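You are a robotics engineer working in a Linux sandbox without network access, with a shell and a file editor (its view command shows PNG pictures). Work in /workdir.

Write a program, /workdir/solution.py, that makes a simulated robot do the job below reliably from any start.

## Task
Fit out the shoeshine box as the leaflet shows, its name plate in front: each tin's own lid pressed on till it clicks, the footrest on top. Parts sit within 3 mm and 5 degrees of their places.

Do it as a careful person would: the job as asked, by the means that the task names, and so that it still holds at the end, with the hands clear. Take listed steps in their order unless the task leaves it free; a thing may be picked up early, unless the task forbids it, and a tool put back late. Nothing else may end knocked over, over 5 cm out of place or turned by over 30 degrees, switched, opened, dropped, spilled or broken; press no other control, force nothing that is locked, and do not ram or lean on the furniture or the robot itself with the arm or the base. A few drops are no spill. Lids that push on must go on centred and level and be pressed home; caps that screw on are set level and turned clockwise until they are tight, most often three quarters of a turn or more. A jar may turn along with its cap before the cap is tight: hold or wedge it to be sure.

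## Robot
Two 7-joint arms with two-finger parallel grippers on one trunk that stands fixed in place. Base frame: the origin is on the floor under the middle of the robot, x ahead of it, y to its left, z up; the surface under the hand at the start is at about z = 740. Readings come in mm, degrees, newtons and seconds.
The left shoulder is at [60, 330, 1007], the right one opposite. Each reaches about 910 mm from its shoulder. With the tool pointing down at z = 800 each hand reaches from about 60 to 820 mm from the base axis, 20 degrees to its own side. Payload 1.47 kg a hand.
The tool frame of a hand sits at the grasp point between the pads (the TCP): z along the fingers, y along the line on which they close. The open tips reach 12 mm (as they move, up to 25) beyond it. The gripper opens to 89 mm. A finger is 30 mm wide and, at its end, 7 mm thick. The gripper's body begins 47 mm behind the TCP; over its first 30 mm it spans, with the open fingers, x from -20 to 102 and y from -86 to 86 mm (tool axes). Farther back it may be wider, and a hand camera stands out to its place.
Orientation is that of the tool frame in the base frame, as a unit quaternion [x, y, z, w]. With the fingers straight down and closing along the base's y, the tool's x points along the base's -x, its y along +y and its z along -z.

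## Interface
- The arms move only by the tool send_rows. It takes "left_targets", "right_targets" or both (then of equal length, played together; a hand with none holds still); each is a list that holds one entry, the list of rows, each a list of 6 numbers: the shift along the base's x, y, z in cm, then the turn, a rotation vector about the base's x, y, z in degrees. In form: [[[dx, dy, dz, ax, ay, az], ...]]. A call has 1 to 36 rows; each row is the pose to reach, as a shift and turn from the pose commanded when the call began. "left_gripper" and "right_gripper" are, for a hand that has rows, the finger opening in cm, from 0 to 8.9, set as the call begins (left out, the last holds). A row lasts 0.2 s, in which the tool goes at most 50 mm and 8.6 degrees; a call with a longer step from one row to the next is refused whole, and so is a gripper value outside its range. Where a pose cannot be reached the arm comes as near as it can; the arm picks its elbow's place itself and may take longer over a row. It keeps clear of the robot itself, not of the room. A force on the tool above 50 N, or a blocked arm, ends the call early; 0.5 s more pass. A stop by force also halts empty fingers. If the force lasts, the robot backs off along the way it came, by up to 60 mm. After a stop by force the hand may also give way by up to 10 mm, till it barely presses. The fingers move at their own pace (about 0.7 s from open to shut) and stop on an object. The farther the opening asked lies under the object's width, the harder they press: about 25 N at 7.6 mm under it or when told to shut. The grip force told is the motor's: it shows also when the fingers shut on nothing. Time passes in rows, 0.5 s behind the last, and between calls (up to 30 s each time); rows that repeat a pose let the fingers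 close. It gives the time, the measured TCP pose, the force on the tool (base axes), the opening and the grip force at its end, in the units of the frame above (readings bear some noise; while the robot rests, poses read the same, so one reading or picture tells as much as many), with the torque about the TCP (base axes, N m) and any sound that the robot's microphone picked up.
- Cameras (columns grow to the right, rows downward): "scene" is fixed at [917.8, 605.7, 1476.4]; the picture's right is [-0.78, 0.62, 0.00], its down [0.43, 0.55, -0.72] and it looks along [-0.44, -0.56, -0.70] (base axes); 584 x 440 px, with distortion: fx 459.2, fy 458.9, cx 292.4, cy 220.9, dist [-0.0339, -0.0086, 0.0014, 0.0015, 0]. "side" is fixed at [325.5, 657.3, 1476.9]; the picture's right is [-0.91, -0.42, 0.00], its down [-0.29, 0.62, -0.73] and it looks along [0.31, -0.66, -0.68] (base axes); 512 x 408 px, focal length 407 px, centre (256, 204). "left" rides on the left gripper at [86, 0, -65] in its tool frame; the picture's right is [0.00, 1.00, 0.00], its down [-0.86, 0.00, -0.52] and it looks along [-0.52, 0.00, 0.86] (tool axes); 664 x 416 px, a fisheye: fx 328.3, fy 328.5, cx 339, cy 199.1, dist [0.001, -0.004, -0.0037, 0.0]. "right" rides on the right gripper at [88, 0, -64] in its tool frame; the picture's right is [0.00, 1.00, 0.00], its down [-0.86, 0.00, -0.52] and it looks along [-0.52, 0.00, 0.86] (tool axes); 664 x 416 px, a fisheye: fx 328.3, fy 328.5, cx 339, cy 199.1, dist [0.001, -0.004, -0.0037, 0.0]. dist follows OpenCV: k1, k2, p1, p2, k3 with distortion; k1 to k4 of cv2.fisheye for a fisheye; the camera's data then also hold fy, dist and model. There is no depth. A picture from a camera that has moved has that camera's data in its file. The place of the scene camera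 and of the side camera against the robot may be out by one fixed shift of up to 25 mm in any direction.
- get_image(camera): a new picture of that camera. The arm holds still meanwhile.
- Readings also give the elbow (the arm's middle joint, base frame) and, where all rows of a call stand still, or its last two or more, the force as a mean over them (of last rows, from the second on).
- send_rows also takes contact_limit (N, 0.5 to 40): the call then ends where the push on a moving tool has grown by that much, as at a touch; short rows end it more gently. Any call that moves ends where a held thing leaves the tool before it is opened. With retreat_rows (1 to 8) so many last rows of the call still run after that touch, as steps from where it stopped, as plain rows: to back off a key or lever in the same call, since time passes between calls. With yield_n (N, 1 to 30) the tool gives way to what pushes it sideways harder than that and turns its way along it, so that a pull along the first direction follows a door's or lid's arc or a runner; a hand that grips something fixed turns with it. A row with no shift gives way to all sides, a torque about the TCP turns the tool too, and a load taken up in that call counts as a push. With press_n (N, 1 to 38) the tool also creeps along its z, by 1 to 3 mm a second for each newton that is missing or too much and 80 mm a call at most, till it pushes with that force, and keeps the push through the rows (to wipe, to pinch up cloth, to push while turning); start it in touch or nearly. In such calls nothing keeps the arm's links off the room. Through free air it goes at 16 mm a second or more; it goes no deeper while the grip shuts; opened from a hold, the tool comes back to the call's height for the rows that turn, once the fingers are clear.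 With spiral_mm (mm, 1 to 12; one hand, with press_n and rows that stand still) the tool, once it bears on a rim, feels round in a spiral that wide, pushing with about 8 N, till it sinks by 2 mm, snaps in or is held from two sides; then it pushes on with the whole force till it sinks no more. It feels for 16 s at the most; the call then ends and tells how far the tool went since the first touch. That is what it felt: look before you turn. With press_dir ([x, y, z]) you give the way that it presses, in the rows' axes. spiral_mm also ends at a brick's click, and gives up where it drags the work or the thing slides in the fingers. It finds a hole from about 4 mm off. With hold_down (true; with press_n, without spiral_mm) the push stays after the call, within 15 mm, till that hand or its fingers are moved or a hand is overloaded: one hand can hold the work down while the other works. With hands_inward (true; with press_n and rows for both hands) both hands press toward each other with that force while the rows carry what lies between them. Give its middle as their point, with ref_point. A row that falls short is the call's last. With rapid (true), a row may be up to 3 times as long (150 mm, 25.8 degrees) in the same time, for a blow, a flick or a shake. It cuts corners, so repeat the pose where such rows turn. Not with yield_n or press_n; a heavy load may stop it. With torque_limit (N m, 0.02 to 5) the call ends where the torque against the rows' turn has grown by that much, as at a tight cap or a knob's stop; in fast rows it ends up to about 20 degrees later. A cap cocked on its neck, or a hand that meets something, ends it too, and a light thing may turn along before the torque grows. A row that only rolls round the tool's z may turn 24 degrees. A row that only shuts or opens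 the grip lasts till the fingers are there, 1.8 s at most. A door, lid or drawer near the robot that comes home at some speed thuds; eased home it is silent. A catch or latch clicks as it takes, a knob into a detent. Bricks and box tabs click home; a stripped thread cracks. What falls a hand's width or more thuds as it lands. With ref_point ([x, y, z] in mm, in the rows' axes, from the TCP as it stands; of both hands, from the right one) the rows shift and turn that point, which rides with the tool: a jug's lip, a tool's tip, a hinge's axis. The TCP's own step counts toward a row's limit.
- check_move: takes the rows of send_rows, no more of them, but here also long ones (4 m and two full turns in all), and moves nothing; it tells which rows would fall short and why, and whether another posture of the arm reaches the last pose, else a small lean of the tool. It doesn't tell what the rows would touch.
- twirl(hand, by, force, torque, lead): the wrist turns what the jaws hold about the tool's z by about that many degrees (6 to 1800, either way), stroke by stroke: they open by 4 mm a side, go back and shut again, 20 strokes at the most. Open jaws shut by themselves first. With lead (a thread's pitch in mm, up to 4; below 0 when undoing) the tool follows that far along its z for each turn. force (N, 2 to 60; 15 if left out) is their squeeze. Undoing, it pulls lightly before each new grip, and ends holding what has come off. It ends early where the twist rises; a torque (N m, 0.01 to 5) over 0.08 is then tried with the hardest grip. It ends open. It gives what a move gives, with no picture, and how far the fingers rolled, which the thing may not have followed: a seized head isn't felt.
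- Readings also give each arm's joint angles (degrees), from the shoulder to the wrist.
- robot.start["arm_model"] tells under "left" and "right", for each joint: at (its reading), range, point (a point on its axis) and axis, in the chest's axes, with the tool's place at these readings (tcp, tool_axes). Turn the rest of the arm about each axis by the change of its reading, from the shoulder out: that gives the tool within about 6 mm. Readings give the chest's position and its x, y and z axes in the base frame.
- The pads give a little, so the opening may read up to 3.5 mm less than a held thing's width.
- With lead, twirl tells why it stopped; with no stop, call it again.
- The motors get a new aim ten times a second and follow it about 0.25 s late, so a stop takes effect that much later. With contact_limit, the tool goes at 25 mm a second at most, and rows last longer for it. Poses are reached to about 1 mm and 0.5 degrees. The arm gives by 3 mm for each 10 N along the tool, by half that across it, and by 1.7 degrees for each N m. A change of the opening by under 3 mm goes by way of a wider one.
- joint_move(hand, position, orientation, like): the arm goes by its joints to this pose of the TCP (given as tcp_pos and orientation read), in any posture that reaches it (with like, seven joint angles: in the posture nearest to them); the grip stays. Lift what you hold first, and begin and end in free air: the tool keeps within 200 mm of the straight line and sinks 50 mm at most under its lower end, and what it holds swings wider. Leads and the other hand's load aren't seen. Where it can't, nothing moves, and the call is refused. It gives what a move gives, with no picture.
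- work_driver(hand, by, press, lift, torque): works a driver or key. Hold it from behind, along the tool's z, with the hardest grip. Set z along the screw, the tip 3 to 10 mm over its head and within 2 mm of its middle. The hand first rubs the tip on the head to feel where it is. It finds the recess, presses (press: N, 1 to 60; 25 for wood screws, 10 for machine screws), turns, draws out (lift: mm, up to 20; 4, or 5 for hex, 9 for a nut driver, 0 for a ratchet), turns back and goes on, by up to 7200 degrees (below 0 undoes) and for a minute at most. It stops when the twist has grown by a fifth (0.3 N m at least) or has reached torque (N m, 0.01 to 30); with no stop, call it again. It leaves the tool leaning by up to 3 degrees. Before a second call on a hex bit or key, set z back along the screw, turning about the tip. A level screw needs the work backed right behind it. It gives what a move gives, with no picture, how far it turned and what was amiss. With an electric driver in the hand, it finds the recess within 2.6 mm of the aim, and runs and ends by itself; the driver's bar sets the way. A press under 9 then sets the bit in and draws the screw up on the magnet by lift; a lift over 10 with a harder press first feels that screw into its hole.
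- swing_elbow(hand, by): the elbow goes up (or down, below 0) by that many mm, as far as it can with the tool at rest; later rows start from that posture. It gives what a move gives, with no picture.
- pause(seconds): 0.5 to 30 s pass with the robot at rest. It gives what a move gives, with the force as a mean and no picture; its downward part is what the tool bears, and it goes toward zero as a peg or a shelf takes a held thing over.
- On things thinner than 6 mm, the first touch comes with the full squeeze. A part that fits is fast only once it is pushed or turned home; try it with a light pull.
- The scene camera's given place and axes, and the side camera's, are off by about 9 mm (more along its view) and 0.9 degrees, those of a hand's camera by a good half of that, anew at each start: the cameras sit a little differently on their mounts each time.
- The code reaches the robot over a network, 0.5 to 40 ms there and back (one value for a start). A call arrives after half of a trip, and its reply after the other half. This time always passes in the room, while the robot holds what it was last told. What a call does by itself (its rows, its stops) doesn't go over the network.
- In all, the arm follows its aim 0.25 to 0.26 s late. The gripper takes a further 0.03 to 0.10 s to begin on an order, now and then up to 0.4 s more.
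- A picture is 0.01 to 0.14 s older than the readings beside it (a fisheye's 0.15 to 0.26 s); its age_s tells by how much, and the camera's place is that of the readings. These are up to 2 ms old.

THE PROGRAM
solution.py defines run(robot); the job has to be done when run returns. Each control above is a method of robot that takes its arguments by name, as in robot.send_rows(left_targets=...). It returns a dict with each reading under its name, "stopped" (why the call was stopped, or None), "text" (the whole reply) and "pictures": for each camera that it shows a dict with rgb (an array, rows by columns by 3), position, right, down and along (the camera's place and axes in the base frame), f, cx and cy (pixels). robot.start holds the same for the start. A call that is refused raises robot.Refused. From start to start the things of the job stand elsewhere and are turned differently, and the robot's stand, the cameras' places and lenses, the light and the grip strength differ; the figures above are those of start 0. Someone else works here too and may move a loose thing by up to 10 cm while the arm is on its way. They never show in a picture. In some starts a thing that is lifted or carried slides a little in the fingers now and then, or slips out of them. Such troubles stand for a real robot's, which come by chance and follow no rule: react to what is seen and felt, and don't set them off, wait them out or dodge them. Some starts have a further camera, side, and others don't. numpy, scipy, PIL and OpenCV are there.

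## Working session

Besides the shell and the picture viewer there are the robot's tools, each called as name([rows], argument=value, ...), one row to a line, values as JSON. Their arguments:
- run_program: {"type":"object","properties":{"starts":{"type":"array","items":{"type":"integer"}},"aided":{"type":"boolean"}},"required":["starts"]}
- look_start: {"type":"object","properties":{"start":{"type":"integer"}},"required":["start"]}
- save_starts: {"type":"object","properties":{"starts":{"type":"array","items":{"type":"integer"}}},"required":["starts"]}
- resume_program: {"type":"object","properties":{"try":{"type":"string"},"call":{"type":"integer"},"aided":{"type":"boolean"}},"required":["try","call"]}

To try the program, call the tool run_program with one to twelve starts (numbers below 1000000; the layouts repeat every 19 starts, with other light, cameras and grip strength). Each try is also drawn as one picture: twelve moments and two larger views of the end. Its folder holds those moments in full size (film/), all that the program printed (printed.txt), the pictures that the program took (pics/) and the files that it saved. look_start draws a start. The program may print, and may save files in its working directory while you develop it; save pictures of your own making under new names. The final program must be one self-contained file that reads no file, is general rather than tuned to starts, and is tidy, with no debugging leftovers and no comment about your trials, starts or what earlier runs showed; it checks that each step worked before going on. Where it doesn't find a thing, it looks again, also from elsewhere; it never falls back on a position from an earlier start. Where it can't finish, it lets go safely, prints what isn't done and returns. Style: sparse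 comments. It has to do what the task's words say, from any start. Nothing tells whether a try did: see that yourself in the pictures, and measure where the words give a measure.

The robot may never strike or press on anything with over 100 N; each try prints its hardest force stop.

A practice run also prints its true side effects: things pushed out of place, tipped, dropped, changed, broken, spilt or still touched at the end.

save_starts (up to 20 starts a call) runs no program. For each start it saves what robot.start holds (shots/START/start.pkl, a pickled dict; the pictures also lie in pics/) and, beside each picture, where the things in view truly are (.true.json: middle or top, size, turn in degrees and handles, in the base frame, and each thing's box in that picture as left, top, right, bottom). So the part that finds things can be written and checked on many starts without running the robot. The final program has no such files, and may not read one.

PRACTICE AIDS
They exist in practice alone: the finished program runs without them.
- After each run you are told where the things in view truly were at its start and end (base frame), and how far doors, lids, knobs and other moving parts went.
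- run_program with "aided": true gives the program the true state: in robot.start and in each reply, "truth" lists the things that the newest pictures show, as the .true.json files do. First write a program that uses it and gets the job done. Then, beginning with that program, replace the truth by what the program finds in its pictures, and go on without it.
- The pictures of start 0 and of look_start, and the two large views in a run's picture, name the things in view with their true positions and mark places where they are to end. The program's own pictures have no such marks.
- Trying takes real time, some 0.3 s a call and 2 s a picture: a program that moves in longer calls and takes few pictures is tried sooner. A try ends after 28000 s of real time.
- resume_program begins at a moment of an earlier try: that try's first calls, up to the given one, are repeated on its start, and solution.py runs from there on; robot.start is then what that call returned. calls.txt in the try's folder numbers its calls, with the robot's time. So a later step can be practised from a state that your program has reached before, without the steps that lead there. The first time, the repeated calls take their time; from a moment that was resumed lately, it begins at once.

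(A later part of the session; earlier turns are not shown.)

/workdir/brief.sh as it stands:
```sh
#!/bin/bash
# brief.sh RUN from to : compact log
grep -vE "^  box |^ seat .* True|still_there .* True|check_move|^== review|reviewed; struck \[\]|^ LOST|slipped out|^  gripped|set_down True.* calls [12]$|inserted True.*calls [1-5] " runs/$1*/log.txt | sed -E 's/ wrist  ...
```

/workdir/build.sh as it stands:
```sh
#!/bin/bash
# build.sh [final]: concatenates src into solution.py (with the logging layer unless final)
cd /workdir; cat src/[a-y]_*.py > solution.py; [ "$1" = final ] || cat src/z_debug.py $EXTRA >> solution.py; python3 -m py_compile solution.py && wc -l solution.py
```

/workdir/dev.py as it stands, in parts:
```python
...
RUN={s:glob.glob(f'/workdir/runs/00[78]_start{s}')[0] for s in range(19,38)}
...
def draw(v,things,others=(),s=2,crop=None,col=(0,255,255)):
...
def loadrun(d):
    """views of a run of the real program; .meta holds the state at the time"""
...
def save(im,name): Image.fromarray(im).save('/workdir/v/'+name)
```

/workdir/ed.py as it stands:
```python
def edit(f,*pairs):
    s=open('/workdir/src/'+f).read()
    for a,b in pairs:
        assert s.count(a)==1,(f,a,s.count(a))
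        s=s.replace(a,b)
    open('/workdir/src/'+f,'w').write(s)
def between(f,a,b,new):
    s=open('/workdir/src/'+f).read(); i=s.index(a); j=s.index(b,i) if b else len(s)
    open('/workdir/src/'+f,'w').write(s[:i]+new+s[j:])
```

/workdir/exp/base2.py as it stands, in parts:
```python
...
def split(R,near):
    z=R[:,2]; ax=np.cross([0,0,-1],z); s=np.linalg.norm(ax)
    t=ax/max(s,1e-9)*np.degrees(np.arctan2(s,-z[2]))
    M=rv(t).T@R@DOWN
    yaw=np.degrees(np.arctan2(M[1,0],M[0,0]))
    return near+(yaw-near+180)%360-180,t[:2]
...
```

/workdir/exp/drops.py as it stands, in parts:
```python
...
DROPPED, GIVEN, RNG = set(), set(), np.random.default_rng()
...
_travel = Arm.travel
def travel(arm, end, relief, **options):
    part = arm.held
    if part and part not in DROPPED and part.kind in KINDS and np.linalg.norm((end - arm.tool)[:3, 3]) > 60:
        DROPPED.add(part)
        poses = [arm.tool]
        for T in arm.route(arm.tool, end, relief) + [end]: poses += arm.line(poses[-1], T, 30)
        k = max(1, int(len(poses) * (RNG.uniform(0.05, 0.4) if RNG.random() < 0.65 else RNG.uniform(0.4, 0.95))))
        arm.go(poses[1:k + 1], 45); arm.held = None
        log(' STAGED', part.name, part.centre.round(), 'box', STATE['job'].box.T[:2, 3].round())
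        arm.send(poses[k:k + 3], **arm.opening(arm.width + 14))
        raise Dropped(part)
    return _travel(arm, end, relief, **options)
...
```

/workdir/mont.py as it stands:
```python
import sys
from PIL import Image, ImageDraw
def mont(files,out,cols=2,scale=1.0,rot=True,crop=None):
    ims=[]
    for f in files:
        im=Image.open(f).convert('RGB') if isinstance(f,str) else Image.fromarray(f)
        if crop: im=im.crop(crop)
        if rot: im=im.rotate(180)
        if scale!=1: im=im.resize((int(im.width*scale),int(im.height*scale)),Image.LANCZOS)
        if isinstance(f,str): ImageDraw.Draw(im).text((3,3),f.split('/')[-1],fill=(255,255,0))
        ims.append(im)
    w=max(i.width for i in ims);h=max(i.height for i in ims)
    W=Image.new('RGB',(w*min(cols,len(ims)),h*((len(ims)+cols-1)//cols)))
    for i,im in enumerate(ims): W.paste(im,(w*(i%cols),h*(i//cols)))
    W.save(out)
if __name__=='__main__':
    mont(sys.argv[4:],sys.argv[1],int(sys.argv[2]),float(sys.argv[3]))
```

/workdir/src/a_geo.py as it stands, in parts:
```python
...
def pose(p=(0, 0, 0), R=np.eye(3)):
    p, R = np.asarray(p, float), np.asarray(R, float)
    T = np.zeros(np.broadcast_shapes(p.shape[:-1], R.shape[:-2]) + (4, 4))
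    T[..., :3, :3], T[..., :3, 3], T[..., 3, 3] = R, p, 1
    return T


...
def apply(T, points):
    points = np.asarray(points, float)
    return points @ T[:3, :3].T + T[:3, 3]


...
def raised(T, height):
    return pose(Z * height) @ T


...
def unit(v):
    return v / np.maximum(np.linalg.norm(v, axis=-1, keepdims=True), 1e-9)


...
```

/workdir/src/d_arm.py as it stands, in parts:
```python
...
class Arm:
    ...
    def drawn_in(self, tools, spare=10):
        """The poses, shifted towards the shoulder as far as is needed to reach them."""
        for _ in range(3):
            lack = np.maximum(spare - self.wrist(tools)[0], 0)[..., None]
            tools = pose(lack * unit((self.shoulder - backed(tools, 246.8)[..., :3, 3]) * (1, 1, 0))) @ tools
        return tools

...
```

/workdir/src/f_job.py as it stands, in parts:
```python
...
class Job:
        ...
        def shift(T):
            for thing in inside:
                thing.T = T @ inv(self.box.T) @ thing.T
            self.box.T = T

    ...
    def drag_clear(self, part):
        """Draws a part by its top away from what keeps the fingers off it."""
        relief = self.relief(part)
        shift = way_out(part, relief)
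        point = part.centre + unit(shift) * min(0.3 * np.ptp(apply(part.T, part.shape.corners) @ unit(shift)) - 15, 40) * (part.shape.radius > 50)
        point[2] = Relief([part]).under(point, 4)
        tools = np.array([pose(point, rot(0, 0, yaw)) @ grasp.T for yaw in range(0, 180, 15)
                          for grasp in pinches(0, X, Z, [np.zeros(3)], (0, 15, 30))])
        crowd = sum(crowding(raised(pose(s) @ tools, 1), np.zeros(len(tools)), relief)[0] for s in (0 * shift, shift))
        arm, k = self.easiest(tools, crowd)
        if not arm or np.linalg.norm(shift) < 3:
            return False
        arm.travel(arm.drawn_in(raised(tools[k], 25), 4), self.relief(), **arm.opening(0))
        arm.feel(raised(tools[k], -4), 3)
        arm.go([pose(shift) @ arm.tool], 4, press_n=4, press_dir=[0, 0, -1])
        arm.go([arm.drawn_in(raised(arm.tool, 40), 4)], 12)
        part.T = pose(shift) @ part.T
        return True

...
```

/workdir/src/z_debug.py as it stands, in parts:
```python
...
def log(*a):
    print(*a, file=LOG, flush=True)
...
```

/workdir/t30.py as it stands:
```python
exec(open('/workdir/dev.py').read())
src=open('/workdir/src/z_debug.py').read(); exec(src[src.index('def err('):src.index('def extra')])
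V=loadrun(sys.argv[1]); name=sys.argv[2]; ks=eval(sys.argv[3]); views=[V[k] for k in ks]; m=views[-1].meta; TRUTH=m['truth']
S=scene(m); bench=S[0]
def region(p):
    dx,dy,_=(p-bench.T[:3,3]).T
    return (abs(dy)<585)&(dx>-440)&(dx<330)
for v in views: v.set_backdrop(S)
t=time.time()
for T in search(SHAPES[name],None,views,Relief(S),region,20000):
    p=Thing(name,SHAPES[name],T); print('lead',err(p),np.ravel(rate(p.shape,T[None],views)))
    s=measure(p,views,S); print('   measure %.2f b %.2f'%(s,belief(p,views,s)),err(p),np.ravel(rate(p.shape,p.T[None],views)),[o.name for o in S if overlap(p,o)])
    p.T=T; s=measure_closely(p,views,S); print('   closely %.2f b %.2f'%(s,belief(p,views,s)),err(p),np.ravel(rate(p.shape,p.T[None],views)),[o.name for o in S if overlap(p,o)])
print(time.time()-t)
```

```bash
cd /workdir && cat > /tmp/e1.py <<'E'
from ed import *
edit('f_job.py',("""        point = part.centre + unit(shift) * min(0.3 * np.ptp(apply(part.T, part.shape.corners) @ unit(shift)) - 15, 40) * (part.shape.radius > 50)
""","""        point = part.centre + unit(shift) * min(0.2 * np.ptp(apply(part.T, part.shape.corners) @ unit(shift)), 40)
"""),
("""        if not arm or np.linalg.norm(shift) < 3:
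""","""        if not arm or not shift.any():
"""))
E
PYTHONPATH=. python3 /tmp/e1.py; python3 - <<'E'
s=open('/workdir/exp/drops.py').read()
a=s.index("        k = max(1,"); b=s.index("        log(' STAGED'")
s=s[:a]+"""        off = np.r_[RNG.uniform(12, 40) * unit(RNG.normal(size=2)), 0]
        if part.name == 'long divider': off = np.array([RNG.uniform(100, 112), RNG.uniform(-20, 20), 0]) if RNG.random() < 0.6 else off
        _travel(arm, arm.drawn_in(raised(pose(off) @ end, 15), 4), relief, **options); arm.held = None
        poses, k = [pose(unit(RNG.normal(size=3) * (1, 1, 0)) * 12) @ arm.tool], 0
"""+s[b:]
open('/workdir/exp/drops2.py','w').write(s)
E
EXTRA=exp/drops2.py ./build.sh
```

```text
2098 solution.py
```

run_program(starts=[82,83,84,85], aided=true)

```text
start 82: the program ran to its end; ended at 1285 s after 711 calls; force stops 0; side effects: none; picture: runs/025_start82/film.png
truly, at the start (base frame, mm): long divider middle [751.0, -67.0, 769.0], turned -90.0 degrees; short divider middle [731.0, 268.0, 769.0], turned -90.0 degrees; footrest post middle [444.0, 393.0, 754.0], turned 23.0 degrees; short divider middle [731.0, -402.0, 769.0], turned -90.0 degrees; footrest post middle [646.0, -503.0, 755.0], turned 10.0 degrees; footrest middle [471.0, -67.0, 757.0], turned -90.0 degrees; small black polish tin middle [501.0, 318.0, 759.0], turned -90.0 degrees; small tan polish tin middle [501.0, 236.0, 759.0], turned -90.0 degrees; small oxblood polish tin middle [501.0, 154.0, 759.0], turned -90.0 degrees; wax dauber middle [693.0, 146.0, 783.0], turned -169.0 degrees; shoe white bottle middle [597.0, 451.0, 757.0], turned -178.0 degrees; small buffing brush middle [476.0, -547.0, 766.0], turned -64.0 degrees; small black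 polish lid middle [501.0, -370.0, 754.0], turned -90.0 degrees; small tan polish lid middle [501.0, -288.0, 754.0], turned -90.0 degrees; small oxblood polish lid middle [501.0, -452.0, 754.0], turned -90.0 degrees; shoeshine box middle [616.0, -67.0, 774.0], turned -90.0 degrees
truly, at the end (base frame, mm): long divider middle [616.0, -68.0, 777.0], turned -90.0 degrees; short divider middle [616.0, -22.0, 777.0], turned 0.0 degrees; footrest post middle [444.0, 394.0, 754.0], turned 23.0 degrees; short divider middle [616.0, -112.0, 777.0], turned 0.0 degrees; footrest post middle [646.0, -503.0, 755.0], turned 10.0 degrees; footrest middle [471.0, -67.0, 757.0], turned -90.0 degrees; small black polish tin middle [573.0, 22.0, 767.0], turned 139.0 degrees; small tan polish tin middle [573.0, -67.0, 767.0], turned 135.0 degrees; small oxblood polish tin middle [574.0, -156.0, 767.0], turned 101.0 degrees; wax dauber middle [693.0, 146.0, 783.0], turned -169.0 degrees; shoe white bottle middle [597.0, 451.0, 757.0], turned -178.0 degrees; small buffing brush middle [476.0, -547.0, 766.0], turned -64.0 degrees; small black polish lid middle [501.0, -370.0, 754.0], turned -90.0 degrees; small tan polish lid middle [501.0, -288.0, 754.0], turned -90.0 degrees; small oxblood polish lid middle [501.0, -452.0, 754.0], turned -90.0 degrees
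s held up on its way
the left arm was held up on its way
the left arm was held up on its way
the left arm was held up on its way
the left arm was held up on its way
the left arm was held up on its way
the left arm was held up on its way
the left arm was held up on its way
the left arm was held up on its way
the left arm was held up on its way
the left arm was held up on its way
the left arm was held up on its way
the left arm was held up on its way
the left arm was held up on its way
the left arm was held up on its way
the left arm was held up on its way
the left arm was held up on its way
the left arm was held up on its way
the left arm was held up on its way
the left arm was held up on its way
the left arm was held up on its way
the left arm was held up on its way
the left arm was held up on its way
the left arm was held up on its way
the left arm was held up on its way
the left arm was held up on its way
the left arm was held up on its way
the left arm was held up on its way
the left arm was held up on its way
the left arm was held up on its way
the left arm was held up on its way
the left arm was held up on its way
the left arm was held up on its way
the left arm was held up on its way
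the left arm was held up on its way
the left arm was held up on its way
the left arm was held up on its way
the left arm was held up on its way
the left arm was held up on its way
the left arm was held up on its way
the left arm was held up on its way
the left arm was held up on its way
the left arm was held up on its way
the left arm was held up on its way
the left arm was held up on its way
the left arm was held up on its way
the left arm was held up on its way
the left arm was held up on its way
the left arm was held up on its way
the left arm was held up on its way
the left arm was held up on its way
the left arm was held up on its way
the left arm was held up on its way
the left arm was held up on its way
the left arm was held up on its way
the left arm was held up on its way
the left arm was held up on its way
the left arm was held up on its way
the left arm was held up on its way
the left arm was held up on its way
the left arm was held up on its way
the left arm was held up on its way
the left arm was held up on its way
the left arm was held up on its way
the left arm was held up on its way
the left arm was held up on its way
Stopped: the dauber will not go into its place
Stopped: the left arm was held up on its way
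Not done: dauber, bottle, post, post, footrest

start 83: the program ran to its end; ended at 2886 s after 1451 calls; force stops 0; side effects: none; picture: runs/025_start83/film.png
truly, at the start (base frame, mm): long divider middle [751.0, -67.0, 769.0], turned -90.0 degrees; short divider middle [731.0, 268.0, 769.0], turned -90.0 degrees; footrest post middle [418.0, 150.0, 753.0], turned 55.0 degrees; short divider middle [731.0, -402.0, 769.0], turned -90.0 degrees; footrest post middle [425.0, -319.0, 752.0], turned -159.0 degrees; footrest middle [471.0, -67.0, 757.0], turned -90.0 degrees; small black polish tin middle [507.0, 357.0, 759.0], turned -18.0 degrees; small tan polish tin middle [501.0, 236.0, 759.0], turned -90.0 degrees; small oxblood polish tin middle [517.0, 167.0, 759.0], turned 116.0 degrees; wax dauber middle [812.0, 259.0, 783.0], turned 72.0 degrees; shoe white bottle middle [310.0, 305.0, 786.0], turned -40.0 degrees; small buffing brush middle [340.0, -77.0, 761.0], turned 159.0 degrees; small black polish lid middle [501.0, -370.0, 754.0], turned -90.0 degrees; small tan polish lid middle [501.0, -288.0, 754.0], turned -90.0 degrees; small oxblood polish lid middle [501.0, -452.0, 754.0], turned -90.0 degrees; shoeshine box middle [616.0, -67.0, 774.0], turned -90.0 degrees
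truly, at the end (base frame, mm): long divider middle [616.0, -68.0, 777.0], turned -90.0 degrees; short divider middle [616.0, -23.0, 777.0], turned 0.0 degrees; footrest post middle [616.0, 80.0, 834.0], turned -180.0 degrees; short divider middle [617.0, -112.0, 777.0], turned 0.0 degrees; footrest post middle [617.0, -215.0, 834.0], turned -180.0 degrees; footrest middle [617.0, -68.0, 900.0], turned 90.0 degrees; small black polish tin middle [573.0, 22.0, 767.0], turned -40.0 degrees; small tan polish tin middle [573.0, -68.0, 767.0], turned -8.0 degrees; small oxblood polish tin middle [575.0, -158.0, 767.0], turned 17.0 degrees; wax dauber middle [658.0, 23.0, 791.0], turned 26.0 degrees; shoe white bottle middle [659.0, -68.0, 803.0], turned -52.0 degrees; small buffing brush middle [660.0, -157.0, 778.0], turned 90.0 degrees; small black polish lid middle [587.0, 6.0, 775.0], turned -34.0 degrees; small tan polish lid middle [573.0, -68.0, 775.0], turned 128.0 degrees; small oxblood polish lid middle [575.0, -158.0, 775.0], turned 34.0 degrees
the long divider slipped out of the fingers
the short divider slipped out of the fingers
the short divider slipped out of the fingers
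the black tin slipped out of the fingers
the tan tin slipped out of the fingers
the left arm was held up on its way
the left arm was held up on its way
the oxblood tin slipped out of the fingers
the black lid slipped out of the fingers
the tan lid slipped out of the fingers
the oxblood lid slipped out of the fingers
the brush slipped out of the fingers
the dauber slipped out of the fingers
the bottle slipped out of the fingers
the post slipped out of the fingers
the post slipped out of the fingers
the footrest slipped out of the fingers
The box is fitted out.

start 84: the program ran to its end; ended at 4854 s after 2337 calls; force stops 0; side effects: none; picture: runs/025_start84/film.png
truly, at the start (base frame, mm): long divider middle [801.0, -17.0, 769.0], turned -90.0 degrees; short divider middle [781.0, 318.0, 769.0], turned -90.0 degrees; footrest post middle [437.0, 257.0, 751.0], turned 70.0 degrees; short divider middle [781.0, -352.0, 769.0], turned -90.0 degrees; footrest post middle [662.0, -222.0, 826.0], turned 80.0 degrees; footrest middle [521.0, -17.0, 757.0], turned -90.0 degrees; small black polish tin middle [435.0, 426.0, 750.0], turned -176.0 degrees; small tan polish tin middle [551.0, 286.0, 759.0], turned -90.0 degrees; small oxblood polish tin middle [551.0, 204.0, 759.0], turned -90.0 degrees; wax dauber middle [714.0, 340.0, 783.0], turned 163.0 degrees; shoe white bottle middle [686.0, 259.0, 795.0], turned 5.0 degrees; small buffing brush middle [350.0, -170.0, 761.0], turned 102.0 degrees; small black polish lid middle [551.0, -320.0, 754.0], turned -90.0 degrees; small tan polish lid middle [551.0, -238.0, 754.0], turned -90.0 degrees; small oxblood polish lid middle [537.0, -447.0, 754.0], turned 13.0 degrees; shoeshine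 box middle [666.0, -17.0, 774.0], turned -90.0 degrees
truly, at the end (base frame, mm): long divider middle [672.0, -25.0, 777.0], turned -91.0 degrees; short divider middle [673.0, 19.0, 777.0], turned -1.0 degrees; footrest post middle [674.0, 123.0, 834.0], turned -1.0 degrees; short divider middle [671.0, -71.0, 777.0], turned -1.0 degrees; footrest post middle [668.0, -172.0, 834.0], turned -1.0 degrees; footrest middle [671.0, -24.0, 900.0], turned 89.0 degrees; small black polish tin middle [620.0, 73.0, 767.0], turned 55.0 degrees; small tan polish tin middle [631.0, -37.0, 781.0], turned 143.0 degrees; small oxblood polish tin middle [627.0, -113.0, 767.0], turned 99.0 degrees; wax dauber middle [716.0, 64.0, 791.0], turned 178.0 degrees; shoe white bottle middle [714.0, -24.0, 803.0], turned 153.0 degrees; small buffing brush middle [702.0, -98.0, 790.0], turned 89.0 degrees; small black polish lid middle [630.0, 54.0, 775.0], turned -23.0 degrees; small tan polish lid middle [629.0, -331.0, 754.0], turned -66.0 degrees; small oxblood polish lid middle [627.0, -113.0, 775.0], turned 77.0 degrees
the long divider slipped out of the fingers
the short divider slipped out of the fingers
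the short divider slipped out of the fingers
the short divider does not go into its place
the short divider does not go into its place
the short divider does not go into its place
the long divider does not go into its place
the fingers met something beside the long divider
the fingers missed the long divider
the fingers met something beside the long divider
the black tin slipped out of the fingers
the tan tin slipped out of the fingers
the oxblood tin slipped out of the fingers
the oxblood tin slipped out of the fingers
the black lid slipped out of the fingers
the tan lid slipped out of the fingers
the oxblood lid slipped out of the fingers
the brush slipped out of the fingers
the dauber slipped out of the fingers
the bottle slipped out of the fingers
the post slipped out of the fingers
the post slipped out of the fingers
the footrest slipped out of the fingers
The box is fitted out.

start 85: the program ran to its end; ended at 4201 s after 1988 calls; force stops 0; side effects: none; picture: runs/025_start85/film.png
truly, at the start (base frame, mm): long divider middle [801.0, 33.0, 769.0], turned -90.0 degrees; short divider middle [781.0, 368.0, 769.0], turned -90.0 degrees; footrest post middle [670.0, 485.0, 755.0], turned -16.0 degrees; short divider middle [781.0, -302.0, 769.0], turned -90.0 degrees; footrest post middle [625.0, -341.0, 755.0], turned 165.0 degrees; footrest middle [521.0, 33.0, 757.0], turned -90.0 degrees; small black polish tin middle [551.0, 418.0, 759.0], turned -90.0 degrees; small tan polish tin middle [551.0, 336.0, 759.0], turned -90.0 degrees; small oxblood polish tin middle [551.0, 254.0, 759.0], turned -90.0 degrees; wax dauber middle [452.0, 155.0, 774.0], turned -21.0 degrees; shoe white bottle middle [556.0, 527.0, 786.0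], turned 125.0 degrees; small buffing brush middle [721.0, -279.0, 770.0], turned 60.0 degrees; small black polish lid middle [551.0, -270.0, 754.0], turned -90.0 degrees; small tan polish lid middle [551.0, -188.0, 754.0], turned -90.0 degrees; small oxblood polish lid middle [557.0, -436.0, 750.0], turned 61.0 degrees; shoeshine box middle [666.0, 33.0, 774.0], turned -90.0 degrees
truly, at the end (base frame, mm): long divider middle [777.0, 10.0, 759.0], turned -90.0 degrees; short divider middle [666.0, 78.0, 777.0], turned 0.0 degrees; footrest post middle [670.0, 485.0, 755.0], turned -16.0 degrees; short divider middle [678.0, 13.0, 782.0], turned -176.0 degrees; footrest post middle [625.0, -341.0, 755.0], turned 165.0 degrees; footrest middle [521.0, 33.0, 757.0], turned -90.0 degrees; small black polish tin middle [623.0, 123.0, 767.0], turned -62.0 degrees; small tan polish tin middle [718.0, 118.0, 767.0], turned 95.0 degrees; small oxblood polish tin middle [623.0, -56.0, 767.0], turned 139.0 degrees; wax dauber middle [709.0, 123.0, 811.0], turned 135.0 degrees; shoe white bottle middle [556.0, 527.0, 786.0], turned 125.0 degrees; small buffing brush middle [711.0, -53.0, 790.0], turned 87.0 degrees; small black polish lid middle [623.0, 123.0, 775.0], turned 59.0 degrees; small tan polish lid middle [596.0, -178.0, 754.0], turned 52.0 degrees; small oxblood polish lid middle [623.0, -56.0, 775.0], turned -139.0 degrees; slat middle [338.0, -782.0, 756.0], turned -90.0 degrees
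the long divider slipped out of the fingers
the short divider slipped out of the fingers
the short divider slipped out of the fingers
the black tin slipped out of the fingers
the left arm was held up on its way
the left arm was held up on its way
the left arm was held up on its way
the left arm was held up on its way
the left arm was held up on its way
the left arm was held up on its way
the left arm was held up on its way
the left arm was held up on its way
the left arm was held up on its way
the tan tin slipped out of the fingers
the tan tin does not go into its place
the tan tin does not go into its place
the tan tin slipped out of the fingers
the oxblood tin slipped out of the fingers
the fingers met something beside the oxblood tin
the fingers met something beside the oxblood tin
the fingers met something beside the oxblood tin
the fingers met something beside the oxblood tin
the fingers met something beside the oxblood tin
the fingers met something beside the oxblood tin
the fingers met something beside the oxblood tin
the right arm was held up on its way
the black lid slipped out of the fingers
the fingers met something beside the black lid
the tan lid slipped out of the fingers
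the tan lid slipped out of the fingers
the oxblood lid slipped out of the fingers
the brush slipped out of the fingers
the dauber slipped out of the fingers
the dauber does not go into its place
the dauber does not go into its place
the dauber does not go into its place
the dauber does not go into its place
Stopped: the dauber will not go into its place
Not done: dauber, bottle, post, post, footrest
```

```bash
cd /workdir; n=$(grep -n "held up" runs/025_start82/log.txt | head -1 | cut -d: -f1); sed -n "$((n-14)),$((n+8))p" runs/025_start82/log.txt | cut -c1-420
```

```text
== review pic 120 call 381
  box 6 views 0.74 moved [ 0.6 -0.4] err [-0.2 -0.4 -0. ] tilt 0.0/0 yaw 0.0
 seat short divider True support 0.79 0.81 off [0.5 0. ] err [ 0.2 -0.7  0. ] tilt 0.0/0 yaw 0.0
 seat black tin True support 0.71 0.72 off [0.8 0. ] err [ 0.1 -0.1  0.1] tilt 0.0/0
 seat short divider True support 0.80 0.81 off [0.3 0.2] err [ 0.1 -0.5 -0. ] tilt 0.0/0 yaw 0.2
 seat long divider True support 0.79 0.81 off [0.4 0.1] err [-0.1  1.  -0. ] tilt 0.0/0 yaw 0.2
 reviewed; struck []
== tan tin pic 126 call 393 t 779
 confirm True belief 1.48 support 0.60 err [ 0.6 -0.5  0.2] tilt 180.0/180
 plan right cost 13.7 w 48 gap 2.0 at [ 0.   0.  -6.9] tilt 0>90 az 135 wrist [142.  45.  -7.] [382.  53.  25.] Meeting
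  gripped 47.9 hover support 0.53 call 405
  hold prior err [ 0.3 -0.   0.3] tilt 89.9/90 | fit 0.61 err [0.6 0.1 0.6] tilt 90.2/90  pic 131
  gripped 48.1 hover support 0.61 call 415
   ! 418 right [ 390.1 -105.7  952.6] J [-31.  39.  49. 173. -28. -90. 153.] ["right hand out of reach, approached as far as the arm can: row 4 (row 4: the arm would meet the robot's body; short by 17.0 mm and 8.0 degrees)"]
 TROUBLE the right arm was held up on its way call 418 pic 131
  hold prior err [ 0.6 -0.8 -0.2] tilt 0.0/1 | fit 0.84 err [ 0.5 -0.7  1.5] tilt 0.3/1  pic 132
  box 1 views 0.66 moved [-0.9  0.6] err [-1.1  0.3 -0. ] tilt 0.0/0 yaw 0.3
  set_down True [ 0.4  0.1 -0.4] calls 1
== tan tin pic 133 call 425 t 825
  box 3 views 0.78 moved [0.  0.3] err [-0.1 -0.1 -0. ] tilt 0.0/0 yaw 0.0
 seat tan tin True support 0.78 0.80 off [0.4 0. ] err [ 0.2 -0.   0.2] tilt 0.0/0
== oxblood tin pic 136 call 435 t 836
 confirm True belief 1.95 support 0.80 err [-0.6  0.3  0.1] tilt 0.0/0
```

```bash
cd /workdir && for r in 025_start83 025_start85 024_start79; do echo "--- $r"; grep -B2 "held up" runs/$r/log.txt | grep -v "^--" | cut -c1-380 | head -14; done
```

```text
--- 025_start83
  gripped 47.8 hover support 0.52 call 430
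   ! 433 left [390.7 104.5 953.7] J [-30.  37.  49. 173. -26. -89. 155.] ["left hand out of reach, approached as far as the arm can: row 4 (row 4: the arm would meet the robot's body; short by 17.0 mm and 8.0 degrees)"]
 TROUBLE the left arm was held up on its way call 433 pic 131
== tan tin pic 133 call 444 t 855
   ! 445 left [387.1 198.  971.3] J [ 15. -20. -37. 171. -83. -44. 175.] ['left hand out of reach, approached as far as the arm can: row 8 (row 8: joint 7 at its end (1 is at the shoulder); short by 6.0 mm and 3.0 degrees)']
 TROUBLE the left arm was held up on its way call 445 pic 132
--- 025_start85
  gripped 47.6 hover support 0.57 call 342
   ! 345 left [387.  107.4 954.4] J [-29.  35.  47. 174. -27. -90. 157.] ["left hand out of reach, approached as far as the arm can: row 4 (row 4: the arm would meet the robot's body; short by 13.0 mm and 7.0 degrees)"]
 TROUBLE the left arm was held up on its way call 345 pic 110
== black tin pic 112 call 360 t 814
   ! 361 left [384.  199.1 971.6] J [ 30. -26. -53. 171. -87. -36. 175.] ['left hand out of reach, approached as far as the arm can: row 8 (row 8: joint 7 at its end (1 is at the shoulder); short by 7.0 mm and 3.0 degrees)']
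 TROUBLE the left arm was held up on its way call 361 pic 111
== black tin pic 112 call 361 t 815
   ! 362 left [384.6 201.5 972.1] J [ 35. -30. -59. 170. -90. -31. 176.] ['left hand out of reach, approached as far as the arm can: row 3 (row 3: joint 7 at its end (1 is at the shoulder); short by 15.0 mm and 7.0 degrees)']
 TROUBLE the left arm was held up on its way call 362 pic 111
== black tin pic 112 call 362 t 816
   ! 363 left [385.2 203.9 970.5] J [ 31. -27. -54. 170. -90. -34. 176.] ['left hand out of reach, approached as far as the arm can: row 3 (row 3: joint 7 at its end (1 is at the shoulder); short by 13.0 mm and 6.0 degrees)']
 TROUBLE the left arm was held up on its way call 363 pic 111
== black tin pic 112 call 363 t 816
   ! 364 left [385.6 205.3 970.2] J [ 26. -24. -50. 170. -90. -38. 175.] ['left hand out of reach, approached as far as the arm can: row 3 (row 3: joint 7 at its end (1 is at the shoulder); short by 14.0 mm and 7.0 degrees)']
--- 024_start79
  gripped 48.3 hover support 0.60 call 562
   ! 567 left [478.7  91.3 847.6] J [ -64.  118.   94.  150. -130.   89.  175.] ['left hand out of reach, approached as far as the arm can: row 1 (row 1: joint 2, 7 at its end (1 is at the shoulder); short by 1.0 mm and 4.0 degrees)']
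 TROUBLE the left arm was held up on its way call 567 pic 168
```

```bash
cd /workdir && n=$(grep -n "left arm was held up" runs/025_start82/log.txt | head -1 | cut -d: -f1); sed -n "$((n-8)),$((n+12))p" runs/025_start82/log.txt | cut -c1-330; tail -5 runs/025_start82/log.txt | cut -c1-330; grep -h "Meeting" runs/02[3-5]*/log.txt | cut -c1-200
```

```text
  LIFTCLEAR oxblood tin True
  found oxblood tin 1.61 [ 363. -138.  750.] err [0.3 0.4 0.2] tilt 180.0/180
  still_there footrest True belief 2.11 support 0.87 err [-0.5  0.  -0. ] tilt 0.0/0 yaw 0.0
== oxblood tin pic 156 call 498 t 943
 confirm True belief 1.54 support 0.61 err [0.3 0.3 0.2] tilt 180.0/180
 plan left cost 9.9 w 48 gap 7.0 at [ 0.   0.  -6.9] tilt 0>90 az -135 wrist [167.  40.   6.] [382.  53. -25.] Meeting
  gripped 48.1 hover support 0.50 call 513
   ! 517 left [463.    3.1 941.5] J [ -68.  117.   77.  148. -175.   41. -100.] ['left hand out of reach, approached as far as the arm can: row 3 (row 3: joint 2, 5 at its end (1 is at the shoulder); short by 4.0 mm and 4.0 degrees)', 'the left forearm leant on something, up to 46 N', 'hardest press of base, trunk or arm so far:
 TROUBLE the left arm was held up on its way call 517 pic 159
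   check_move 'left hand would fall short: row 4, 5 (row 4: joint 5, 6 at its end (1 is at the shoulder); short by 8.0 mm and 16.0 degrees; another posture of the arm reaches the last pose)'
   check_move 'left hand would fall short: row 2 (row 2: joint 2, 5 at its end (1 is at the shoulder); short by 39.0 mm and 1.0 degrees; another posture of the arm reaches the last pose)'
   check_move 'left hand would fall short: row 3, 4 (row 3: joint 5, 6 at its end (1 is at the shoulder); short by 8.0 mm and 14.0 degrees; another posture of the arm reaches the last pose)'
   ! 522 left [470.3  13.9 947.7] J [ -66.  108.   79.  135. -171.   11. -104.] ['the left forearm leant on something, up to 52 N', 'hardest press of base, trunk or arm so far: 52 N']
   ! 523 right [531.5 -95.  947.7] J [ -9.  45.  12.  88.  63. 106. -29.] ['hardest press of base, trunk or arm so far: 52 N']
  hold prior err [-0.5  0.5  0.4] tilt 90.2/90 | fit 0.66 err [-0.7  0.7  0.2] tilt 91.4/90  pic 161
   ! 526 right [507.9 -51.6 946.2] J [ -6.  42.  14.  94.  65. 102. -30.] ['hardest press of base, trunk or arm so far: 52 N']
   ! 527 right [488.1 -16.2 947.9] J [ -4.  40.  16.  99.  68.  98. -31.] ['hardest press of base, trunk or arm so far: 52 N']
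   ! 528 right [488.3 -16.4 947.2] J [ -4.  40.  16.  99.  67.  98. -32.] ['hardest press of base, trunk or arm so far: 52 N']
  gripped 47.9 hover support 0.66 call 528
   ! 529 left [470.2  13.9 947.8] J [ -66.  108.   79.  135. -171.   11. -104.] ['hardest press of base, trunk or arm so far: 52 N']
   ! 530 left [415.1 108.8 947.7] J [ -90.  102.   70.  148. -160.    0. -118.] ['hardest press of base, trunk or arm so far: 52 N']
 TROUBLE the left arm was held up on its way call 710 pic 162
 HOPELESS the dauber will not go into its place pic 162 call 710
   ! 711 left [ 388.6  392.7 1013.6] J [-111.    7.   96.  110. -175.  -68. -176.] ['left hand out of reach, approached as far as the arm can: row 3 (row 3: joint 5, 7 at its end (1 is at the shoulder); short by 20.0 mm and 8.0 degrees)', 'hardest press of base, trunk or arm so far: 52 N']
 TROUBLE the left arm was held up on its way call 711 pic 162
end t 1115 cpu 280 calls 711 pics 163
 plan right cost 8.6 w 40 gap 7.0 at [21.9 55.  20. ] tilt 6>45 az -0 wrist [ 103.   55. -102.] [212.  52. -23.] Meeting
 plan left cost 7.8 w 40 gap 7.0 at [21.9 30.  20. ] tilt 0>60 az -173 wrist [318.  38.  52.] [ 363.   47. -121.] Meeting
 plan left cost 8.0 w 40 gap 7.0 at [21.9 30.  20. ] tilt 0>60 az -173 wrist [305.  38.  58.] [ 363.   47. -121.] Meeting
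 plan left cost 9.5 w 40 gap 2.5 at [21.9 72.  20. ] tilt 0>45 az 0 wrist [41. 60. 60.] [327.  46.  26.] Meeting
 plan right cost 8.6 w 40 gap 7.0 at [21.9 55.  20. ] tilt 0>45 az -0 wrist [ 121.   48. -102.] [212.  52. -23.] Meeting
 plan right cost 11.0 w 40 gap 2.0 at [21.9 30.  20. ] tilt 0>45 az -0 wrist [ 97.  50. -90.] [235.  51. -24.] Meeting
 plan left cost 8.3 w 40 gap 7.0 at [21.9 30.  20. ] tilt 0>60 az -173 wrist [ 45.  63. -11.] [ 363.   47. -121.] Meeting
 plan left cost 9.1 w 48 gap 7.0 at [ 0.   0.  -6.9] tilt 0>90 az -135 wrist [201.  38.  30.] [382.  53. -25.] Meeting
 plan left cost 9.1 w 48 gap 7.0 at [ 0.   0.  -6.9] tilt 0>90 az -135 wrist [170.  41.   7.] [382.  53. -25.] Meeting
 plan right cost 9.7 w 51.4 gap 7.0 at [12.4  0.   5. ] tilt 2>45 az -90 wrist [369.  41. -46.] [262.  49.  64.] Meeting
 plan right cost 8.2 w 40 gap 7.0 at [21.9 55.  20. ] tilt 0>45 az -0 wrist [39. 61. 72.] [212.  52. -23.] Meeting
 plan right cost 9.8 w 48 gap 7.0 at [ 0.   0.  -6.9] tilt 0>90 az 135 wrist [420.  38.   4.] [382.  53.  25.] Meeting
 plan right cost 13.7 w 48 gap 2.0 at [ 0.   0.  -6.9] tilt 0>90 az 135 wrist [142.  45.  -7.] [382.  53.  25.] Meeting
 plan left cost 9.9 w 48 gap 7.0 at [ 0.   0.  -6.9] tilt 0>90 az -135 wrist [167.  40.   6.] [382.  53. -25.] Meeting
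 plan left cost 10.2 w 48 gap 3.0 at [ 0.   0.  -6.9] tilt 0>90 az -135 wrist [73. 54.  1.] [382.  53. -25.] Meeting
 plan right cost 9.6 w 51.4 gap 7.0 at [  0.    0.  -14.4] tilt 0>90 az 45 wrist [398.  38.   2.] [ 85. 112. -35.] Meeting
 plan right cost 7.8 w 40 gap 7.0 at [21.9 55.  20. ] tilt 0>45 az -0 wrist [375.  38.  -1.] [212.  52. -23.] Meeting
 plan right cost 7.8 w 40 gap 7.0 at [21.9 55.  20. ] tilt 0>45 az -0 wrist [377.  38.  -2.] [212.  52. -23.] Meeting
 plan right cost 8.4 w 40 gap 7.0 at [21.9  0.  20. ] tilt 23>45 az -0 wrist [ 283.   41. -102.] [263.  50. -25.] Meeting
 plan left cost 8.4 w 40 gap 7.0 at [21.9 72.  20. ] tilt 23>45 az 0 wrist [237.  62.  21.] [327.  46.  26.] Meeting
 plan right cost 8.3 w 40 gap 7.0 at [21.9  0.  20. ] tilt 23>45 az -0 wrist [296.  38. -97.] [263.  50. -25.] Meeting
 plan left cost 8.3 w 40 gap 7.0 at [21.9 72.  20. ] tilt 23>45 az 0 wrist [252.  60.  23.] [327.  46.  26.] Meeting
 plan right cost 7.8 w 40 gap 7.0 at [21.9 55.  20. ] tilt 0>45 az -0 wrist [375.  38.  -1.] [212.  52. -23.] Meeting
 plan right cost 15.3 w 48 gap 3.0 at [ 0.   0.  -6.9] tilt 0>90 az 135 wrist [117.  48.  63.] [382.  53.  25.] Meeting
 plan left cost 8.7 w 40 gap 7.0 at [21.9 30.  20. ] tilt 15>30 az -27 wrist [55. 73. 26.] [259.  45.  32.] Meeting
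 plan left cost 14.8 w 48 gap 7.0 at [ 0.   0.  -6.9] tilt 0>90 az -135 wrist [106.  49.  52.] [382.  53. -25.] Meeting
 plan right cost 9.8 w 48 gap 7.0 at [ 0.   0.  -6.9] tilt 0>90 az 135 wrist [30. 63. -1.] [382.  53.  25.] Meeting
 plan right cost 9.8 w 48 gap 7.0 at [ 0.   0.  -6.9] tilt 0>90 az 135 wrist [31. 63. 14.] [382.  53.  25.] Meeting
 plan right cost 9.8 w 48 gap 7.0 at [ 0.   0.  -6.9] tilt 0>90 az 135 wrist [ 31.  63. -17.] [382.  53.  25.] Meeting
 plan right cost 9.8 w 48 gap 7.0 at [ 0.   0.  -6.9] tilt 0>90 az 135 wrist [30. 63. 31.] [382.  53.  25.] Meeting
 plan right cost 9.8 w 48 gap 7.0 at [ 0.   0.  -6.9] tilt 0>90 az 135 wrist [ 30.  63. -43.] [382.  53.  25.] Meeting
 plan right cost 9.8 w 48 gap 7.0 at [ 0.   0.  -6.9] tilt 0>90 az 135 wrist [30. 63. 49.] [382.  53.  25.] Meeting
 plan right cost 9.9 w 48 gap 7.0 at [ 0.   0.  -6.9] tilt 0>90 az 135 wrist [30. 63. 65.] [382.  53.  25.] Meeting
 plan right cost 9.9 w 48 gap 7.0 at [ 0.   0.  -6.9] tilt 0>90 az 135 wrist [ 30.  63. -69.] [382.  53.  25.] Meeting
 plan left cost 14.8 w 51.4 gap 7.0 at [  0.    0.  -14.4] tilt 0>90 az -135 wrist [154.  42.  13.] [385.  53. -26.] Meeting
 plan right cost 8.5 w 36 gap 7.0 at [14.3  0.  20. ] tilt 24>45 az -75 wrist [ 26.  41. -70.] [219.  60.  58.] Meeting
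```

```bash
cd /workdir && grep -l leant runs/0*/log.txt; sed -i 's/^grep -vE "^  box /grep -vE "hardest press|^  box /' brief.sh; n=$(grep -n "STAGED black lid" runs/025_start83/log.txt | head -1 | cut -d: -f1); sed -n "$n,$((n+50))p" runs/025_start83/log.txt | grep -vE "seat (long|short|tan|oxb).* True|  box " | cut -c1-200; grep -n "black" runs/025_start83/log.txt | tail -8 | cut -c1-200
```

```text
runs/025_start82/log.txt
 STAGED black lid [585.  10. 821.] box [616. -67.]
 TROUBLE the black lid slipped out of the fingers call 566 pic 167
 LOST black lid last fit 0.73 pic 167 call 566
  MISSING black lid
  MISSING black lid
  found black lid 0.55 [574.  20. 782.] err [-17.1  18.3  -0.7] tilt 180.0/85
  MISSING black lid
  MISSING black lid
  found black lid 0.56 [575.  21. 782.] err [-15.8  19.3  -0.7] tilt 180.0/85
  MISSING black lid
 HOPELESS the black lid is nowhere to be seen pic 208 call 662
== review pic 209 call 662
 seat black lid True support 0.39 0.41 off [1.5 0. ] err [-16.5  18.6  -8. ] tilt 0.0/85
 seat black tin False support 0.41 0.40 off [3.5 0. ] err [ 2.1 -2.2  0.1] tilt 0.0/0
 reviewed; struck ['black tin']
== black tin pic 215 call 676 t 1270
 seat black tin True support 0.67 0.72 off [0.3 0. ] err [-0.1  0.9  0.1] tilt 0.0/0
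== tan lid pic 218 call 682 t 1279
 confirm True belief 2.15 support 0.78 err [ 0.1 -0.1 -0. ] tilt 0.0/0
 plan right cost 0.6 w 51.4 gap 7.0 at [ 0.   0.  24.4] tilt 0>0 az 45 wrist [282.  38.   1.] [147.  45. -18.] goal
  gripped 52.4 hover support 0.74 call 694
 STAGED tan lid [ 576. -102.  820.] box [616. -67.]
 TROUBLE the tan lid slipped out of the fingers call 698 pic 221
 LOST tan lid last fit 0.74 pic 221 call 698
  found tan lid 1.13 [570. -53. 782.] err [-1.7 -0.1  0.3] tilt 180.0/180
  still_there footrest True belief 1.85 support 0.68 err [-0.5 -0.2 -0. ] tilt 0.0/0 yaw -0.0
== review pic 225 call 704
 seat black lid True support 0.35 0.35 off [1.3 0. ] err [-18.3  18.4  -8. ] tilt 0.0/84
 seat black tin True support 0.43 0.41 off [0.6 0. ] err [0.5 0.6 0.1] tilt 0.0/0
 reviewed; struck []
== tan lid pic 231 call 716 t 1335
 confirm True belief 1.29 support 0.72 err [-1.4 -0.6  0.3] tilt 180.0/180
 NO PLAN
  easiest ('right', 'cost 5.3', 'tilt 15', array([572.1, -55.9, 800.8])) of 6
  gripped 51.8 hover support 0.64 call 727
 LOST tan lid last fit 0.64 pic 234 call 732
  LIFTCLEAR tan lid True
  found tan lid 2.03 [ 347. -174.  745.] err [-224.5 -120.6  -37. ] tilt 180.0/180
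439: seat black lid True support 0.36 0.40 off [1.6 0. ] err [-12.2  14.2  -0. ] tilt 0.0/31
441: seat black tin True support 0.44 0.34 off [1.1 0. ] err [-0.2 -1.4  0.1] tilt 0.0/0
472: seat black lid True support 0.44 0.45 off [2. 0.] err [-12.1  14.4  -0. ] tilt 0.0/31
474: seat black tin True support 0.57 0.58 off [1.5 0. ] err [ 1.4 -0.9  0.1] tilt 0.0/0
504: seat black lid True support 0.36 0.39 off [1. 0.] err [-12.4  13.8  -0. ] tilt 0.0/31
506: seat black tin True support 0.47 0.40 off [0.9 0. ] err [ 0.8 -1.   0.1] tilt 0.0/0
567: seat black lid True support 0.40 0.37 off [1.6 0. ] err [-14.6  14.3  -0. ] tilt 0.0/31
570: seat black tin True support 0.40 0.41 off [1.1 0. ] err [ 0.8 -1.2  0.1] tilt 0.0/0
```

```bash
cd /workdir && cat > at.py <<'E'
"""at.py RUN x,y,z k1,k2.. [scale] : plain crops round a point"""
exec(open('/workdir/dev.py').read())
V=loadrun(sys.argv[1]); ims=[]; c=np.array(eval(sys.argv[2]),float); s=int(sys.argv[4]) if len(sys.argv)>4 else 3
for k in map(int,sys.argv[3].split(',')):
    v=V[k]; im=draw(v,[],[],s,(c,200)).copy(); cv2.putText(im,str(k),(5,20),0,0.7,(255,255,255),2); ims.append(im)
while len(ims)%3 and len(ims)>3: ims.append(ims[0]*0)
save(np.concatenate([np.concatenate(ims[i:i+3],1) for i in range(0,len(ims),3)],0),'a.png')
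E
OMP_NUM_THREADS=1 python3 at.py 025_start83 585,5,785 168,169,170; OMP_NUM_THREADS=1 python3 t30.py 025_start83 "black lid" "168,169,170"
```

```text
lead err [-16.12  19.74  -3.05] tilt 13.6/85 [0.31 0.23 3.  ]
   measure 0.40 b 0.73 err [-16.45  18.82  -7.5 ] tilt 0.0/85 [0.14 0.24 3.  ] []
   closely 0.40 b 0.73 err [-16.45  18.82  -7.5 ] tilt 0.0/85 [0.14 0.24 3.  ] []
lead err [-10.65  13.21   9.66] tilt 153.9/85 [0.6  0.12 3.  ]
   measure 0.27 b 0.38 err [-11.71  12.21  -0.48] tilt 179.5/85 [0.26 0.07 3.  ] []
   closely 0.42 b 0.90 err [-17.34  16.83 -14.9 ] tilt 165.1/85 [0.32 0.31 2.06] ['black tin']
lead err [-16.8   24.26  -2.03] tilt 29.8/85 [0.21 0.21 3.  ]
   measure 0.39 b 0.72 err [-16.29  22.66  -5.73] tilt 6.8/85 [0.23 0.23 3.  ] []
   closely 0.39 b 0.72 err [-16.29  22.66  -5.73] tilt 6.8/85 [0.23 0.23 3.  ] []
8.3588547706604
```

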